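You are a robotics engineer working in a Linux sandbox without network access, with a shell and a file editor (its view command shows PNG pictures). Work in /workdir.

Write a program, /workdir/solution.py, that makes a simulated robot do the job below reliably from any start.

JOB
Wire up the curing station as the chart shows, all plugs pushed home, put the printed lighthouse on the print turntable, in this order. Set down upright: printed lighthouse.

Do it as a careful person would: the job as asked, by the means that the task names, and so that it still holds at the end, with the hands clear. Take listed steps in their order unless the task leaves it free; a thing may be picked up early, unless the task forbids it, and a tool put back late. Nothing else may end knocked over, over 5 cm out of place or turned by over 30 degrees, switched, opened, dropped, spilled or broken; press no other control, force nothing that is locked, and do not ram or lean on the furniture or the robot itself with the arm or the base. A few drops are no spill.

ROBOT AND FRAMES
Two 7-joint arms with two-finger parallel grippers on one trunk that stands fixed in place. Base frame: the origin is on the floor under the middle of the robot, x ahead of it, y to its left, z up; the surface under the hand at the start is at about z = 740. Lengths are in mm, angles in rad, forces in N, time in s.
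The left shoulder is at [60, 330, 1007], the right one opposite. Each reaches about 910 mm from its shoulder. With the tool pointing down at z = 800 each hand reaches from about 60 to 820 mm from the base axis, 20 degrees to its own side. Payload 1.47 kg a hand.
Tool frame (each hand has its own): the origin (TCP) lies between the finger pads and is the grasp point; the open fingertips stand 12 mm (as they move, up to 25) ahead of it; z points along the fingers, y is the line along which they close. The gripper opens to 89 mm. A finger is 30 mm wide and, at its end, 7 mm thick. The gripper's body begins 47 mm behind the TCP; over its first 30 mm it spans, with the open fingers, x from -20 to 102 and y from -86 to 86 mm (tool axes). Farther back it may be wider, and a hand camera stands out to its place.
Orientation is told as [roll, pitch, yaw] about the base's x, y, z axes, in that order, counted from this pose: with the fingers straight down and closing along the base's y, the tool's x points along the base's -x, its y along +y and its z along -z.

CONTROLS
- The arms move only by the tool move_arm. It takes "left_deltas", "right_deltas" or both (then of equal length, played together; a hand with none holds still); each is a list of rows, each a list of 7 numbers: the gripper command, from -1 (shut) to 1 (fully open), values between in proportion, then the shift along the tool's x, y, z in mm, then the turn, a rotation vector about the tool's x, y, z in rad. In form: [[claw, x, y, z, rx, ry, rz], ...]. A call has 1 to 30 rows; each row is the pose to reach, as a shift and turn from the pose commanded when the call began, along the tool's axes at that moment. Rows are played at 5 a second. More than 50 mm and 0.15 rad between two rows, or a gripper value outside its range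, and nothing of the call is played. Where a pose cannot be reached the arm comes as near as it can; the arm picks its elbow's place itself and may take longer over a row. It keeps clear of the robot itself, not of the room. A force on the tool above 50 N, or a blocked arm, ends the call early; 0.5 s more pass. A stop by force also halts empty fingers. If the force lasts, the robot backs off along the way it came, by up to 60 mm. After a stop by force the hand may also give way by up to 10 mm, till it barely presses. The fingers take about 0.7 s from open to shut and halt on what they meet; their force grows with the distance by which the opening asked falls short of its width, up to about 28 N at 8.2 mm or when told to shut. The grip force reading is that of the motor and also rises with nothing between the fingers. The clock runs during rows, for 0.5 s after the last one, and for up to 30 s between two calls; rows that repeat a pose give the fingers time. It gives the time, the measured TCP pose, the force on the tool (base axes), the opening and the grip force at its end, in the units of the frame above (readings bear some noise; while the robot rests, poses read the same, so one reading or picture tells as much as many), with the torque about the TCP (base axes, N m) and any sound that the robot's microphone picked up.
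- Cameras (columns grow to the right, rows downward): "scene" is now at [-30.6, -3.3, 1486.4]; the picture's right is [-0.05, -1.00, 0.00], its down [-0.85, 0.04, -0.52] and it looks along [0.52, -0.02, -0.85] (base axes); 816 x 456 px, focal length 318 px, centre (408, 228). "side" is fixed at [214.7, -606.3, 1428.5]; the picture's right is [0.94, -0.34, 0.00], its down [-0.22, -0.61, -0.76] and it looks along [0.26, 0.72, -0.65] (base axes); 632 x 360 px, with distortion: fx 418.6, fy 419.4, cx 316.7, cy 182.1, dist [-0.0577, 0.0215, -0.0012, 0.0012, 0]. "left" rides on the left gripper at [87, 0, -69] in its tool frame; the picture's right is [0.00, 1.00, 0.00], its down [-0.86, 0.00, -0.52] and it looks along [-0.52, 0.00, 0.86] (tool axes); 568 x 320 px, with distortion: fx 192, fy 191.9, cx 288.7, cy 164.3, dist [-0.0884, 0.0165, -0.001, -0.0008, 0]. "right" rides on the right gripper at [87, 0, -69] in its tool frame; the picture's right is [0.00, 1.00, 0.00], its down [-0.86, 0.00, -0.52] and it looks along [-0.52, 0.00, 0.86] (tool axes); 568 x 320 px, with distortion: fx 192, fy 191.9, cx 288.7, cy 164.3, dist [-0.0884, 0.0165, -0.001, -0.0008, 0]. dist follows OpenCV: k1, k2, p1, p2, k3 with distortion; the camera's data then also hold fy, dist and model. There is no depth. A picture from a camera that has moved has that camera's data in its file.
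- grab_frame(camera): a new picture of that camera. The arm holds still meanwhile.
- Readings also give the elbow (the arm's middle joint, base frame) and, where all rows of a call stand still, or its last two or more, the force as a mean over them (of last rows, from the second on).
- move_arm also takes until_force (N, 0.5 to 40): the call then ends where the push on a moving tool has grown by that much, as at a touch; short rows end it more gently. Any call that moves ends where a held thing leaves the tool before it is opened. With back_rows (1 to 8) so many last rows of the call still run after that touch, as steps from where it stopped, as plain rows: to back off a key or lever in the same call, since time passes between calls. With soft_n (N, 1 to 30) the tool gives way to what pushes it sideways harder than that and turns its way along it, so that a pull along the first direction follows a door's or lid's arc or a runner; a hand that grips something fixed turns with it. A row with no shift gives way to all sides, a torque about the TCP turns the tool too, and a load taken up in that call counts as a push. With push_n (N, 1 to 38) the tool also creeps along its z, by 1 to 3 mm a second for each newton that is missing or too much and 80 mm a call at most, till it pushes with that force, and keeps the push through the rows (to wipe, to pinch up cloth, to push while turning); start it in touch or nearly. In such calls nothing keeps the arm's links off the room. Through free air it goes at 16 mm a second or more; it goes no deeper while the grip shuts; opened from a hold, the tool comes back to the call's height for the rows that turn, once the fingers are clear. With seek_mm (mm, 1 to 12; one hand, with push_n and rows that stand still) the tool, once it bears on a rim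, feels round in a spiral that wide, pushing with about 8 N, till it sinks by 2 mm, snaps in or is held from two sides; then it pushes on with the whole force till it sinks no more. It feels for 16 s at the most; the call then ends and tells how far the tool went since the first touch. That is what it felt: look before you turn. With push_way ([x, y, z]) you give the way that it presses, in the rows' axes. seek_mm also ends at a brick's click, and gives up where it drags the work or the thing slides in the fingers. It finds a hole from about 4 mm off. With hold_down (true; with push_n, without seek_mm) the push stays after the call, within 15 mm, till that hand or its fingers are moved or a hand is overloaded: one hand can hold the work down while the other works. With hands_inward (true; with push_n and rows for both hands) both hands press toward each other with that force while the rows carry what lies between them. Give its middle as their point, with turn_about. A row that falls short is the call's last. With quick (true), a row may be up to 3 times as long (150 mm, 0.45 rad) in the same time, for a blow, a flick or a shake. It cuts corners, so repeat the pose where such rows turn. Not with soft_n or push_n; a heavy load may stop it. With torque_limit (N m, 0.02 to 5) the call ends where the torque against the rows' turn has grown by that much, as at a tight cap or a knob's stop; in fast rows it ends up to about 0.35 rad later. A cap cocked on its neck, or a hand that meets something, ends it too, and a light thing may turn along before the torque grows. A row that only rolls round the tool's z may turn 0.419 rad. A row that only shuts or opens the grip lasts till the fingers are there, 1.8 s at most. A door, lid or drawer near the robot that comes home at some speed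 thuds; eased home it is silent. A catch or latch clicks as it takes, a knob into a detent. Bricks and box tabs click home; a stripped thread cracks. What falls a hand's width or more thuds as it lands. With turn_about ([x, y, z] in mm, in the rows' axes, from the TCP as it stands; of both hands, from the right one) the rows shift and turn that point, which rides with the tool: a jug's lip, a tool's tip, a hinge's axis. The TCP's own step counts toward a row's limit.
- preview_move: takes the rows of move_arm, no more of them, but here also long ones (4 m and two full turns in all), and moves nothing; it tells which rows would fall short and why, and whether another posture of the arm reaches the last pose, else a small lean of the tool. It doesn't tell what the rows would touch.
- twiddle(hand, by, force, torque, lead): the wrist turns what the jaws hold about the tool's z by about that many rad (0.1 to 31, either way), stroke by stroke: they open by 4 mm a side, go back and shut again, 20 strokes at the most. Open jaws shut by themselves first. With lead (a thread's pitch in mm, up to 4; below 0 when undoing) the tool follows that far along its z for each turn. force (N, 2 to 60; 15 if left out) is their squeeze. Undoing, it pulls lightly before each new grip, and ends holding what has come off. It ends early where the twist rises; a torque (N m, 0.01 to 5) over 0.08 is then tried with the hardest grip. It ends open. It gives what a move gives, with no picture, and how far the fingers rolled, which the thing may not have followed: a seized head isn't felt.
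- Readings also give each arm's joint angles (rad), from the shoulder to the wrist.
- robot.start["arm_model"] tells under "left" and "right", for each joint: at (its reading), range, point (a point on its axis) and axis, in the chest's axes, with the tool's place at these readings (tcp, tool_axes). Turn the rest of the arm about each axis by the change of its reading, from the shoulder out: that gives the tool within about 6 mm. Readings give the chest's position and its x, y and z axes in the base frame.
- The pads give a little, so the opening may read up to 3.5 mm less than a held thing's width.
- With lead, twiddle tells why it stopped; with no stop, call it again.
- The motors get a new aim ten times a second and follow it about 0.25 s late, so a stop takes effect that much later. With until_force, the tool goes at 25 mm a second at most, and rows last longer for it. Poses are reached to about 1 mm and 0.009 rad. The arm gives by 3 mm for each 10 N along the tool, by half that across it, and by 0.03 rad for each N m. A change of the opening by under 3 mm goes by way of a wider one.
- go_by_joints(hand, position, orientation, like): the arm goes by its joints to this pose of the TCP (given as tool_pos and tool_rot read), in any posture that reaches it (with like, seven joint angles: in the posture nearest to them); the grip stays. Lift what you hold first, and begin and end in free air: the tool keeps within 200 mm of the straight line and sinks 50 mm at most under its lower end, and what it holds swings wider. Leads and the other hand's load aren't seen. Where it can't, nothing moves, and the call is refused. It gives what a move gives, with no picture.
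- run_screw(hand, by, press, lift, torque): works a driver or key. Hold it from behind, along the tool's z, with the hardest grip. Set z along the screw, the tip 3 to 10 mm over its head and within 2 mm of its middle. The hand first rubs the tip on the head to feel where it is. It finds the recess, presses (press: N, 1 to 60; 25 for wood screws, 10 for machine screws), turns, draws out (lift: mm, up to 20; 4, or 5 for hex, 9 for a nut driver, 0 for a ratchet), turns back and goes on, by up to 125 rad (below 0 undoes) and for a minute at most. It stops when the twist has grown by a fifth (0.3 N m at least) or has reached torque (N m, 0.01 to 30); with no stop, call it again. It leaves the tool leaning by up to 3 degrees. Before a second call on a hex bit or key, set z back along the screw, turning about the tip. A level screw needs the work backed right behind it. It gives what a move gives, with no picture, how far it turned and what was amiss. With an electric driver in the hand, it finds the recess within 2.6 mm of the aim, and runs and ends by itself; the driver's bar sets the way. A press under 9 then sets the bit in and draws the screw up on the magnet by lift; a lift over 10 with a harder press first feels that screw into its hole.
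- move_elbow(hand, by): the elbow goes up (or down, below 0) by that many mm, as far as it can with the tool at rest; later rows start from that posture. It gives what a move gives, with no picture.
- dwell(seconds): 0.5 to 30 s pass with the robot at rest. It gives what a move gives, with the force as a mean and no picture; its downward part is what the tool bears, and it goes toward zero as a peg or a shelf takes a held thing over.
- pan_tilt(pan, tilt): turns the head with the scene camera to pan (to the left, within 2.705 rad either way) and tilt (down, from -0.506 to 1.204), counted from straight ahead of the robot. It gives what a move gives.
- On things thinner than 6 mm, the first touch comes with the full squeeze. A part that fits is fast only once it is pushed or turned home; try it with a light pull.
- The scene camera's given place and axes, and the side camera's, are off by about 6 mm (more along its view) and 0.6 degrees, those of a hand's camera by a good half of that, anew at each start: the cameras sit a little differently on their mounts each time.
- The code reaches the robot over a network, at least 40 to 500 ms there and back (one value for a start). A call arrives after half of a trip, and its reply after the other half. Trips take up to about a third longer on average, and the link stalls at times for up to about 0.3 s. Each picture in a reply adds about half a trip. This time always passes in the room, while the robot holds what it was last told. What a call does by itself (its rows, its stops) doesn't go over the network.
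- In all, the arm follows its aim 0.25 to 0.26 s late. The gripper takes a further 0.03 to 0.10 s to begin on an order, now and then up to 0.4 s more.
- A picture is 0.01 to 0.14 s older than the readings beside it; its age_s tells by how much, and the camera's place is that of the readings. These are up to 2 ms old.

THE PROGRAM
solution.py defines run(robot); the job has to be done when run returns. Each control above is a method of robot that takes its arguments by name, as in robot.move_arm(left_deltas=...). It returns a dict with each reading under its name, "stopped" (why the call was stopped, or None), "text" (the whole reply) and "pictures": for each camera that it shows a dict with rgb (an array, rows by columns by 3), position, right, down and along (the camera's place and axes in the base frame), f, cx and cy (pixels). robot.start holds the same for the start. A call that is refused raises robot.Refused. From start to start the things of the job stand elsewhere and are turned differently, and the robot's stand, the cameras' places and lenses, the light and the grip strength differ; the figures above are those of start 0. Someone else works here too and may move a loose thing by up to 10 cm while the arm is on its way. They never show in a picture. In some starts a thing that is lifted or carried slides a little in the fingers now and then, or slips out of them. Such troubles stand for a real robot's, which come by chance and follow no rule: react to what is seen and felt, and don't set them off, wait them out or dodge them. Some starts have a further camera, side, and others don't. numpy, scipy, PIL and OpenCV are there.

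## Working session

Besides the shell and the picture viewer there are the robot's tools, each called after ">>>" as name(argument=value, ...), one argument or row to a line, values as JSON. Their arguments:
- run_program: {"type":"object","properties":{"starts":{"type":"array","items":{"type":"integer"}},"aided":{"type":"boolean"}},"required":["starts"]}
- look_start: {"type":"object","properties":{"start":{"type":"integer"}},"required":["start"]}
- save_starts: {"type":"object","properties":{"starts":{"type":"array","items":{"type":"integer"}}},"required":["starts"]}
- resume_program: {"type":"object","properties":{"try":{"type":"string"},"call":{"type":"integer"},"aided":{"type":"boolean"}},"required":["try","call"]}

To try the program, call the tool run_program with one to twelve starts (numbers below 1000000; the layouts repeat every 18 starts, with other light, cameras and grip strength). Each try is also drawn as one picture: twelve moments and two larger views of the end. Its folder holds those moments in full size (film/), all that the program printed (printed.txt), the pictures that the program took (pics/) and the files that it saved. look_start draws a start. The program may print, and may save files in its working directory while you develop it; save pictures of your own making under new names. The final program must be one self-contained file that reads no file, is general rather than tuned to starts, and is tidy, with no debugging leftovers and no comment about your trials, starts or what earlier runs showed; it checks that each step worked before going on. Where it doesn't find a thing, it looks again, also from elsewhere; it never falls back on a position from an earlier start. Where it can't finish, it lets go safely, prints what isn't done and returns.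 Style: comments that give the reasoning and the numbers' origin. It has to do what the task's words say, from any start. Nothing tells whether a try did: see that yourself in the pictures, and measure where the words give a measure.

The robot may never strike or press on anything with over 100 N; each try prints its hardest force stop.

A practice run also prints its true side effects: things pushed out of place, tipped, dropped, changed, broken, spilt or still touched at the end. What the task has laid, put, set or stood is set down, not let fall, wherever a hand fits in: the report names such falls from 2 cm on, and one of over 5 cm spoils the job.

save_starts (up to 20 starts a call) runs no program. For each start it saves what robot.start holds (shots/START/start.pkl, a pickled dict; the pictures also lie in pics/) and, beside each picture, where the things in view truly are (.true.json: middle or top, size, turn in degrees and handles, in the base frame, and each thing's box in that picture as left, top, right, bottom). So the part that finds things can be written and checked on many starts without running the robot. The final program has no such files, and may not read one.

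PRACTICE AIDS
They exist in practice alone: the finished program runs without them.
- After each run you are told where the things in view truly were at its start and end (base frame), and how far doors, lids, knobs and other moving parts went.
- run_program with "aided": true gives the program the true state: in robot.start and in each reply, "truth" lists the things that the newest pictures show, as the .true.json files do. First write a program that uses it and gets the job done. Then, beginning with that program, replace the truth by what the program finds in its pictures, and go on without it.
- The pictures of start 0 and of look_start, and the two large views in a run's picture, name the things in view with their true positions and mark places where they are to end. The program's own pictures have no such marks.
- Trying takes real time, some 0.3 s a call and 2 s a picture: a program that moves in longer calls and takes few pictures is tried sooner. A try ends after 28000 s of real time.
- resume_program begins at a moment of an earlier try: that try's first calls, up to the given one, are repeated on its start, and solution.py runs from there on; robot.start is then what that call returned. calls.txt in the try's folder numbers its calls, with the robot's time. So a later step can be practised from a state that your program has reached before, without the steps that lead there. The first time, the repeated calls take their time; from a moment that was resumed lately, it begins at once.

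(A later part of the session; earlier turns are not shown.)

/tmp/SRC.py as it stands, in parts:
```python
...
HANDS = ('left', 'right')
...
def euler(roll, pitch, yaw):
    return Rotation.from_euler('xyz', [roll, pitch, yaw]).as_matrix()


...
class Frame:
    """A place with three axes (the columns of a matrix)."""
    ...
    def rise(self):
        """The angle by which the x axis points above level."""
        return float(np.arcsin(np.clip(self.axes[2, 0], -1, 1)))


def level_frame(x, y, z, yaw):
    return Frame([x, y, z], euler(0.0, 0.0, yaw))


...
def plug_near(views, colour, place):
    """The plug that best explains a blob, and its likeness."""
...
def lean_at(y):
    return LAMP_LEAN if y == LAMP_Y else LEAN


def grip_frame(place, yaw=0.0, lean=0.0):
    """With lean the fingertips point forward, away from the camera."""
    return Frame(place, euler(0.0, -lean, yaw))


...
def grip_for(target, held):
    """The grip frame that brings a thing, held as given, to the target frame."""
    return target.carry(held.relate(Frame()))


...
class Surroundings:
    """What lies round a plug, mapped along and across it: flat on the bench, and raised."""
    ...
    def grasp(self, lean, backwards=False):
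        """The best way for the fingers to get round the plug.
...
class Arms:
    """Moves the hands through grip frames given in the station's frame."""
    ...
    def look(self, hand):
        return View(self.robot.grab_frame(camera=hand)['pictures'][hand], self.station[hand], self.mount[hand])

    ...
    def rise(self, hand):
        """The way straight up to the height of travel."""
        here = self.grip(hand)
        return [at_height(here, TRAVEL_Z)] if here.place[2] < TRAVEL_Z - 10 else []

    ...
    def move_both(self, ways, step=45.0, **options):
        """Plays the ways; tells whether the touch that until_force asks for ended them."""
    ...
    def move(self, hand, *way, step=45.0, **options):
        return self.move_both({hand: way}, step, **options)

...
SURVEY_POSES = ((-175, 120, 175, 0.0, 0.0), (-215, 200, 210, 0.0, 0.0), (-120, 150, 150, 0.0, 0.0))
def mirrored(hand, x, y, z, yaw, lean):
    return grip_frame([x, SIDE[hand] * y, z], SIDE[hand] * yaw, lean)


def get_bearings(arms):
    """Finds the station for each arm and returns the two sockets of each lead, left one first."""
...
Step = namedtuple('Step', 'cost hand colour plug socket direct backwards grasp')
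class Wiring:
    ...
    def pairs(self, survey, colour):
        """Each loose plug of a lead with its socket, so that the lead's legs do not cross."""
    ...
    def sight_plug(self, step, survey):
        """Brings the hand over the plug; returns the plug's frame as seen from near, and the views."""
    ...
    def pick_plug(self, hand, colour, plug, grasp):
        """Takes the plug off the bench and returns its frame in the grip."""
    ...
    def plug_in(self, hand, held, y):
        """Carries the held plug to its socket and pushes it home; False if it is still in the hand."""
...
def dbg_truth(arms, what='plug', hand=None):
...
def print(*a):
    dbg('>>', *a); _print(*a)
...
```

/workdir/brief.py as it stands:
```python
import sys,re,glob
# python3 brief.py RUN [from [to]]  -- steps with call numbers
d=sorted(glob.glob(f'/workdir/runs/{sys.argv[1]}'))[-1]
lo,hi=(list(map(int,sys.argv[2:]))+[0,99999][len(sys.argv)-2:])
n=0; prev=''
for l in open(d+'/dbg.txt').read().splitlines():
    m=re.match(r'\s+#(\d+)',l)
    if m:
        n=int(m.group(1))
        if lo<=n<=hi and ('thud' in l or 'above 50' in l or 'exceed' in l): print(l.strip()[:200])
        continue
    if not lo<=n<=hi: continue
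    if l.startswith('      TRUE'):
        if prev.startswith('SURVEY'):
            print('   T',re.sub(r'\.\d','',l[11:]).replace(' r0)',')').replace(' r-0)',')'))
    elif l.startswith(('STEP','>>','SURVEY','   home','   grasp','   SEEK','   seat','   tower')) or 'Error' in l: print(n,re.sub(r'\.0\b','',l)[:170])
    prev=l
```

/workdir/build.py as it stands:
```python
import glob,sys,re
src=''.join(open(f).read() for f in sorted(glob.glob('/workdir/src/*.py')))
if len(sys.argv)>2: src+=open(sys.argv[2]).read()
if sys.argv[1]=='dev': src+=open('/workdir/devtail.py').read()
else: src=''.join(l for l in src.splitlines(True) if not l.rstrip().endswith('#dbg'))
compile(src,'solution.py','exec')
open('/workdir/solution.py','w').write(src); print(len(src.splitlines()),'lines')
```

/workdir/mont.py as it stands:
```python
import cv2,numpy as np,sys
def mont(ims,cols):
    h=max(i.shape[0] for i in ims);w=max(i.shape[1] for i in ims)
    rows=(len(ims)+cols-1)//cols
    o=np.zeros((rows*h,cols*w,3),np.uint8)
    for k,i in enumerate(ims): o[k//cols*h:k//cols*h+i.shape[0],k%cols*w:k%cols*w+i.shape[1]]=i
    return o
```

View /workdir/v/s.png

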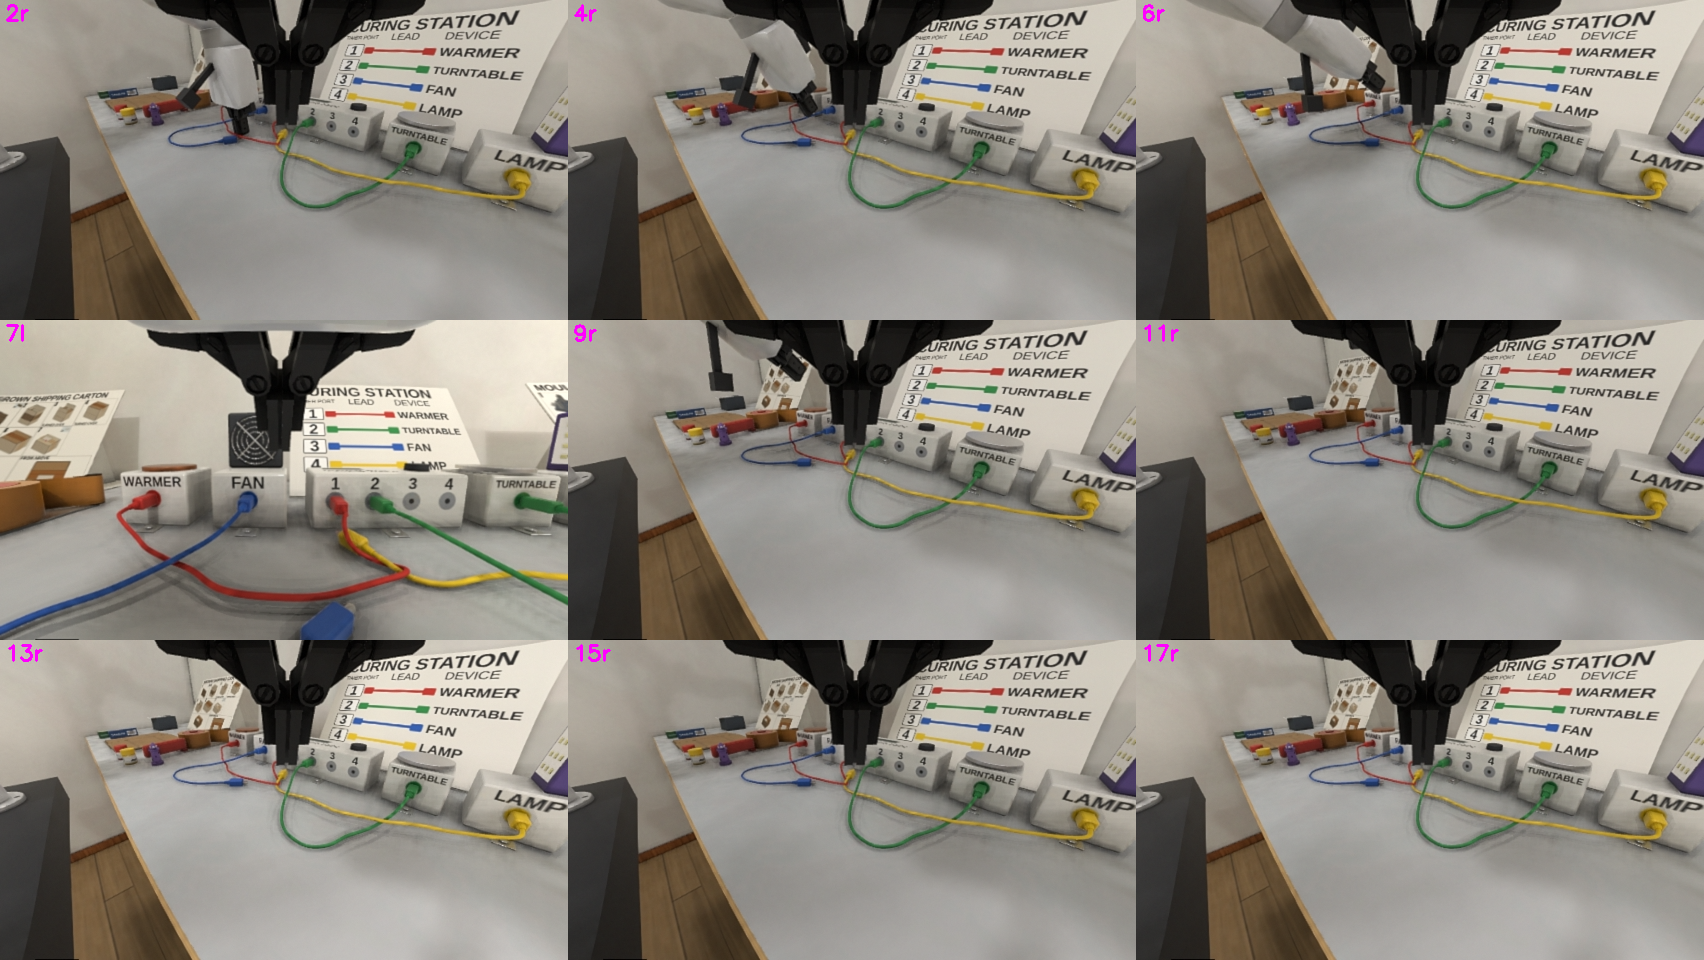

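```bash
cd /workdir; python3 brief.py 007_start1 | cut -c1-250; echo; python3 brief.py 007_start11 0 330| cut -c1-250
```

```text
23    tower [((-142.5 324.8 -0 y0 r90), 0.88)]
26    tower (-142.3 324.3 -0 y0 r90) 0.88
28    tower (-142.5 324.7 -0 y0 r90) 0.91
36    tower set (-199.2 387.1 -0 y0 r90) 0.88
39 SURVEY filled []
   T r(-103 66 7 y11) r(-112 -2 7 y21) g(-150 -83 7 y-29) g(-183 -142 7 y-32) b(-76 295 7 y15) b(-60 231 7 y15) y(-81 -47 9 y-12 r1) y(-75 -97 10 y-16 r7)
39 STEP right green (-184.1 -143.2 7.5 y-32 r1) to -170  cost 0.4
42    grasp 0 24 (-8 -0 20.7 y0 r7) covered False
52    home True depth 1
57 SURVEY filled [-170]
   T r(-103 66 7 y15) r(-112 -2 7 y21) g(-150 -85 7 y-38) g(-13 -168 36 y0) b(-76 295 7 y15) b(-60 231 7 y15) y(-81 -49 7 y-11 r1) y(-75 -98 9 y-15 r9)
57 STEP right yellow (-77.2 -100 9.6 y-14 r-6) to -290  cost 0.88
63    grasp 0 24 (-13.5 0.1 22.7 y0 r20) covered False
73    SEEK from 3.2
74    home True depth 1.8
79 SURVEY filled [-290, -170]
   T r(-121 44 7 y52) r(-107 -25 7 y67) g(-95 -75 7 y33) g(-13 -168 36 y0) b(-76 295 7 y15) b(-60 231 7 y15) y(-50 -40 7 y25) y(-14 -288 37 y0 r3)
79 STEP right yellow (-51.4 -43 7.1 y26 r2) to -69  cost 1.2
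82    grasp 0 24 (-8 0 20.7 y0 r7) covered False
92    home True depth -0.1
97 SURVEY filled [-290, -170, -69]
   T r(-121 43 7 y53) r(-90 -19 7 y74 r2) g(-78 -65 7 y43) g(-13 -168 36 y0) b(-76 295 7 y15) b(-60 231 7 y15) y(-13 -67 36 y0 r1) y(-14 -288 37 y0 r2)
97 STEP left red (-122.3 41.9 7.5 y53 r1) to 290  cost 2.37
100    grasp 0 24 (-8 -0 20.7 y0 r7) covered False
110    home True depth -0.2
115 SURVEY filled [-290, -170, -69, 290]
   T r(-14 291 36 y0) r(-39 -8 9 y5 r9) g(-76 -27 7 y-38) g(-13 -168 36 y0) b(-76 295 7 y15) b(-60 231 7 y15) y(-13 -67 36 y0 r1) y(-14 -287 36 y-1 r1)
115 STEP right red (-41.3 -10.3 10.1 y5 r-5) to 69  cost 0.2
121    grasp 0 24 (-8 0.1 20.7 y0 r7) covered False
131    home True depth 0.8
136 SURVEY filled [-290, -170, -69, 69, 290]
   T r(-14 291 36 y0) r(-13 70 36 y0 r1) g(-90 74 13 y56 r13) g(-13 -168 36 y0) b(-76 295 7 y15) b(-60 231 7 y15) y(-13 -67 36 y0 r1) y(-14 -287 36 y-2 r1)
136 STEP left green (-91.1 72.8 12.1 y66 r-10) to 23  cost 1.04
142    grasp 0.9 24 (8.6 -0.7 24.7 y-0 r9) covered False
150 >> Trying anew: the green plug is not between the fingers.
156 SURVEY filled [-290, -170, -69, 69, 290]
   T r(-14 291 36 y1) r(-14 69 36 y4) g(-86 56 11 y56 r8) g(-13 -168 36 y0) b(-76 295 7 y15) b(-60 231 7 y15) y(-13 -67 36 y0 r1) y(-14 -287 36 y-2 r1)
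156 STEP left blue (-60 229 7.5 y14 r2) to -23  cost 1.57
159    grasp 0 24 (-8 -0 20.7 y-0 r7) covered False
169    home True depth 1.2
174 SURVEY filled [-290, -170, -69, -23, 69, 290]
   T r(-14 291 36 y1) r(-14 69 36 y3) g(-83 52 11 y59 r8) g(-13 -168 36 y0) b(-67 300 7 y62) b(-15 -21 36 y0) y(-13 -67 36 y0 r1) y(-14 -287 36 y-2 r1)
174 STEP left blue (-66.8 298.5 7.2 y61 r1) to 170  cost 1.1
180    grasp 1.03 24 (16 -0 24.1 y-0 r7) covered False
191    home True depth 0.1
196 SURVEY filled [-290, -170, -69, -23, 69, 170, 290]
   T r(-15 289 36 y5) r(-14 69 36 y3) g(-83 52 11 y59 r8) g(-13 -168 36 y0) b(-14 171 36 y0) b(-15 -21 36 y-1) y(-13 -67 36 y0 r1) y(-14 -287 36 y-2 r1)
196 STEP left green (-84 50.5 10.8 y64 r-6) to 23  cost 2.99
202    grasp 1.4 24 (39.4 -0 28.3 y-0 r7) covered True
210 >> Trying anew: the green plug gives way before the fingers.
223 SURVEY filled [-290, -170, -69, -23, 170, 290]
   T r(-16 290 36 y4) r(-38 71 7 y14) g(-101 43 8 y66 r3) g(-13 -168 36 y0) b(-14 171 36 y0) b(-15 -20 37 y-2 r2) y(-13 -67 36 y0) y(-14 -287 36 y-2 r1)
223 STEP left red (-39.8 69 8 y16 r2) to 69  cost 0.87
226    grasp 0 24 (-8 0 20.7 y-0 r7) covered False
236    home True depth -0.3
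241 SURVEY filled [-290, -170, -69, -23, 69, 170, 290]
   T r(-16 290 36 y4) r(-13 70 36 y0) g(-80 51 14 y41 r20) g(-13 -168 36 y0) b(-14 171 36 y0) b(-15 -20 36 y-2 r1) y(-13 -67 36 y0) y(-14 -287 36 y-2)
241 STEP left green (-79.5 49.5 11.8 y66 r-8) to 23  cost 3.1
247    grasp 1.5 20 (33.1 -1 36.7 y-1 r17) covered True
249 >> Trying anew: the fingers met something over the green plug.
255 SURVEY filled [-290, -170, -69, -23, 69, 170, 290]
   T r(-16 290 36 y4) r(-15 69 37 y2 r2) g(-77 43 15 y33 r24) g(-13 -168 36 y0) b(-14 171 36 y0) b(-15 -20 36 y-2 r1) y(-13 -67 36 y0) y(-14 -287 36 y-2)
255 STEP left green (-76.3 42 12.2 y66 r-10) to 23  cost 7.17
261    grasp 1.59 24 (-64.4 0 -4 y-0 r19) covered True
269 >> Trying anew: the green plug is not between the fingers.
#273 t441 l to (-175.0 120.0 175.0 y0 r0) -> (-174.5 119.6 174.9 y-0 r-0) F [-0.1, -0.2, -1.0] gap 3.1   {'heard': 'pop, thud'}
273 >> Trying anew: a lead hangs in the fingers.
281 SURVEY filled [-290, -170, -69, -23, 170, 290]
   T r(-16 290 36 y3) r(-152 118 10 y50 r2) g(-67 56 7 y9 r1) g(-13 -168 36 y0) b(-14 171 36 y0) b(-16 -20 37 y-3 r1) y(-13 -67 36 y0) y(-14 -287 36 y-2)
281 STEP right red (-151.3 116.4 10.9 y-134 r-1) to 69  cost 5.21
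287    grasp 1.2 24 (28 -0 22.3 y-0 r7) covered True
292 >> Trying anew: the fingers did not close on the red plug alone.
296 >> Trying anew: an arm fell short of its goal.
297 >> Trying anew: stopped in row 4 (left hand): the force on the tool passed its limit at 65 N (the readings are from after the stop) (hand on the other arm); the commanded
298 >> Trying anew: stopped in row 3 (right hand): the force on the tool passed its limit at 54 N (the readings are from after the stop) (hand on the other arm); the commande
299 >> Trying anew: stopped in row 3 (right hand): the force on the tool passed its limit at 50 N (the readings are from after the stop); the commanded pose is now the measur
299 >> Giving up: the wiring does not come right.Traceback (most recent call last):
  File "/workdir/brief.py", line 6, in <module>
    for l in open(d+'/dbg.txt').read().splitlines():
             ~~~~^^^^^^^^^^^^^^
FileNotFoundError: [Errno 2] No such file or directory: '/workdir/runs/007_start1/dbg.txt'
```

```bash
cd /workdir; for s in $(seq 0 17); do [ -f shots/$s/pics/000_side.png ] && echo -n "$s "; done; echo; python3 - <<'E'
import cv2,glob
from mont import mont
ims=[cv2.imread(f) for f in sorted(glob.glob('shots/*/pics/000_side.png'))[:6]]
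cv2.imwrite('v/s.png',mont(ims,3))
print(sorted(glob.glob('shots/*/pics/000_side.png'))[:6])
E
```

```text
0 1 2 3 4 5 6 7 8 9 10 11 12 13 14 15 16 17 
['shots/0/pics/000_side.png', 'shots/1/pics/000_side.png', 'shots/10/pics/000_side.png', 'shots/11/pics/000_side.png', 'shots/12/pics/000_side.png', 'shots/13/pics/000_side.png']
```

View /workdir/v/s.png

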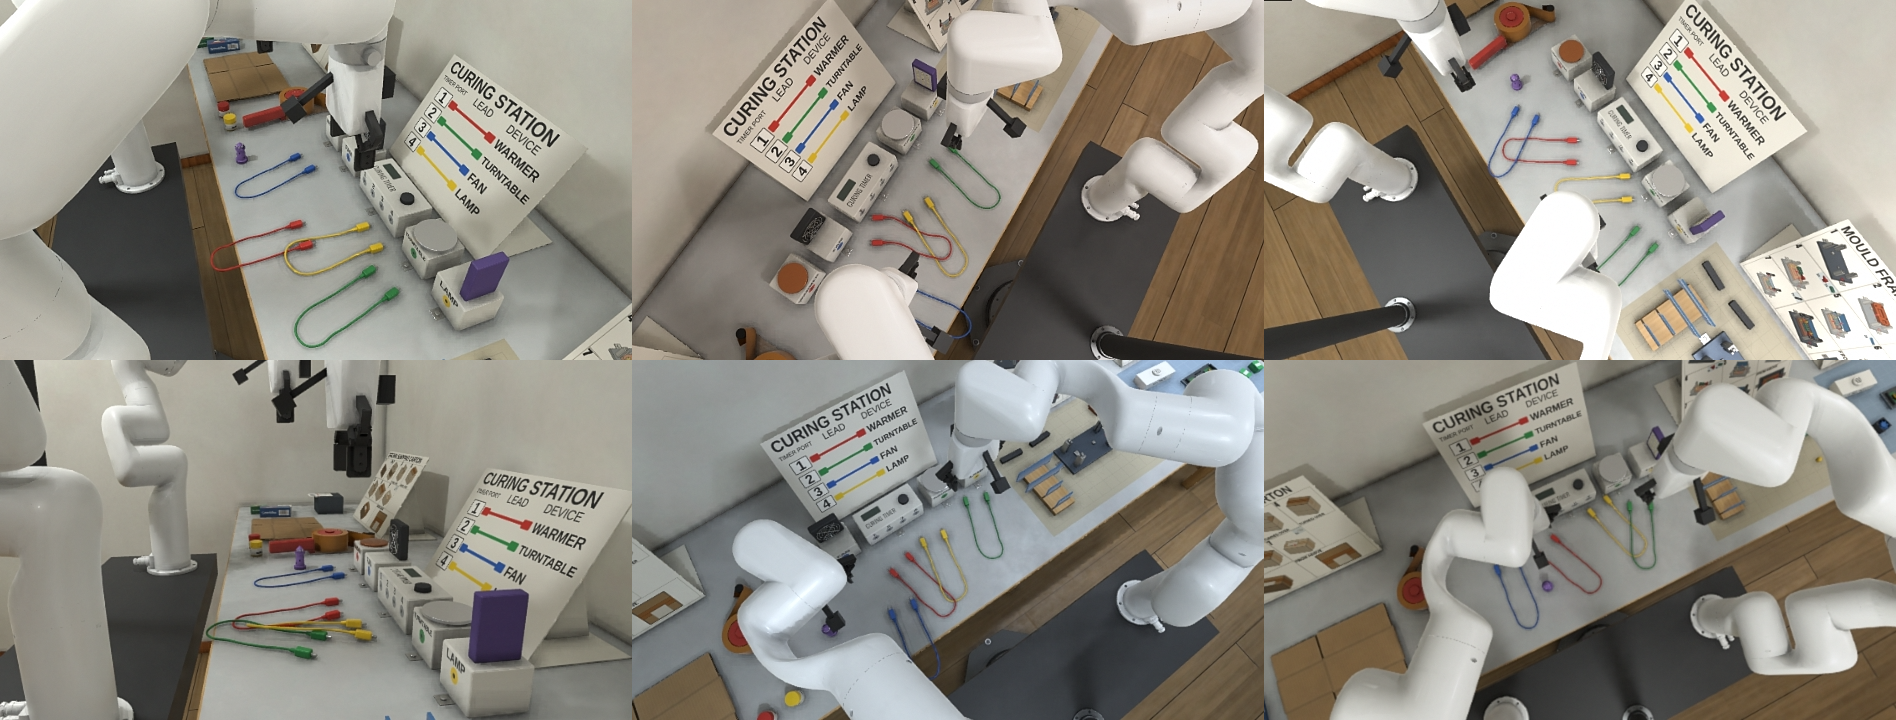

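```bash
cd /workdir; cat > e1.py <<'E'

def run(robot):
    arms = Arms(robot)
    w = Wiring(arms, get_bearings(arms))
    survey = w.survey(SURVEY_POSES[0])
    def pics(*cams):
        for c in cams: robot.grab_frame(camera=c)
        dbg_truth(arms)
    def take(hand, colour, plug, y, survey):
        step = Step(0, hand, colour, plug, y, True, False, Surroundings(survey.views, plug).grasp(lean_at(y)))
        plug, views = w.sight_plug(step, survey)
        return w.pick_plug(hand, colour, plug, Surroundings(views, plug).grasp(lean_at(y)))
    (pl, yl), (pr, yr) = w.pairs(survey, 'yellow')
    hr = take('right', 'yellow', pr, yr, survey); pics('side')
    arms.move('right', grip_for(level_frame(-100, -220, 110, 0), hr), step=15.); pics('side')
    alone = arms.alone
    arms.alone = lambda hand, way: {hand: arms.rise(hand) + list(way)}
    arms.move('left', grip_frame([-150, 20, 150])); v = arms.look('left')
    pl = plug_near([v], 'yellow', pl.place)[0]; survey.views = [v]
    hl = take('left', 'yellow', pl, yl, survey); pics('side')
    def both(x, y, z, half=110):
        arms.move_both({'left': [grip_for(level_frame(x, y + half, z, 0), hl)], 'right': [grip_for(level_frame(x, y - half, z, 0), hr)]}, step=15.)
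    both(-100, -130, 150, 90); pics('side', 'left')
    both(-100, -130, 220, 90); pics('side')
    both(-100, -180, 220); pics('side')
    both(-90, -180, 100); pics('side')
    both(-70, -180, 60); pics('side')
    w.CARRY_Z = 60.0
    w.plug_in('left', hl, yl); w.plug_in('right', hr, yr); w.CARRY_Z = 85.0
    arms.alone = alone
    survey = w.survey(SURVEY_POSES[0]); pics('side')
    (pl, yl), (pr, yr) = w.pairs(survey, 'red')
    hl = take('left', 'red', pl, yl, survey)
    arms.move('right', Frame([-280, -200, 150], euler(0, -0.55, 0.75)))
    for z in (100, 170, 240, 300, 360, 440):
        arms.move('left', grip_for(level_frame(-130, 66, z, 0), hl), step=15.); pics('side', 'right')
E
python3 build.py dev e1.py
```

```text
1384 lines
```

>>> run_program(
  starts=[11],
  aided=true,
)

```text
start 11: the program ran to its end; ended at 146 s after 91 calls; force stops 0; side effects: cure red lead a is still touched; picture: runs/010_start11/film.png
truly, at the start (base frame, mm): red lead middle [312.0, -28.0, 744.0]; red plug middle [429.0, 30.0, 747.0], turned -79.0 degrees; red plug middle [420.0, -38.0, 747.0], turned -69.0 degrees; green lead middle [264.0, -92.0, 745.0]; green plug middle [382.0, -119.0, 747.0], turned -119.0 degrees; green plug middle [349.0, -178.0, 747.0], turned -122.0 degrees; blue lead middle [353.0, 197.0, 743.0]; blue plug middle [457.0, 259.0, 747.0], turned -75.0 degrees; blue plug middle [473.0, 195.0, 747.0], turned -75.0 degrees; yellow lead middle [340.0, -92.0, 754.0]; yellow plug middle [451.0, -84.0, 749.0], turned -102.0 degrees; yellow plug middle [457.0, -134.0, 750.0], turned -106.0 degrees; printed lighthouse middle [390.0, 290.0, 770.0], turned -68.0 degrees; print turntable top [576.0, -205.0, 816.0],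 turned -90.0 degrees; long mould wall middle [411.0, -495.0, 773.0], turned -90.0 degrees; long mould wall middle [457.0, -495.0, 773.0], turned -90.0 degrees
truly, at the end (base frame, mm): red lead middle [378.0, -112.0, 762.0]; red plug middle [421.0, 10.0, 802.0], turned -30.0 degrees; red plug middle [447.0, -40.0, 747.0], turned -16.0 degrees; green lead middle [297.0, -150.0, 761.0]; green plug middle [420.0, -158.0, 747.0], turned -178.0 degrees; green plug middle [380.0, -220.0, 747.0], turned -55.0 degrees; blue lead middle [353.0, 197.0, 743.0]; blue plug middle [457.0, 259.0, 747.0], turned -75.0 degrees; blue plug middle [473.0, 195.0, 747.0], turned -75.0 degrees; yellow lead middle [417.0, -207.0, 762.0]; yellow plug middle [519.0, -104.0, 777.0], turned -90.0 degrees; yellow plug middle [518.0, -325.0, 777.0], turned -90.0 degrees; printed lighthouse middle [390.0, 290.0, 770.0], turned -68.0 degrees; print turntable top [576.0, -205.0, 816.0], turned -90.0 degrees; short mould wall middle [365.0, -495.0, 773.0], turned -90.0 degrees; long mould wall middle [411.0, -495.0, 773.0], turned -90.0 degrees
Traceback (most recent call last):
  File "solution.py", line 1379, in run
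    _run(p)
    ~~~~^^^
  File "solution.py", line 1316, in run
    arms.move('right', Frame([-280, -200, 150], euler(0, -0.55, 0.75)))
    ~~~~~~~~~^^^^^^^^^^^^^^^^^^^^^^^^^^^^^^^^^^^^^^^^^^^^^^^^^^^^^^^^^^
  File "solution.py", line 772, in move
    return self.move_both({hand: way}, step, **options)
           ~~~~~~~~~~~~~~^^^^^^^^^^^^^^^^^^^^^^^^^^^^^^
  File "solution.py", line 768, in move_both
    raise Trouble('an arm fell short of its goal')
<run_path>.Trouble: an arm fell short of its goal

cpu 18 s, calls 92
```

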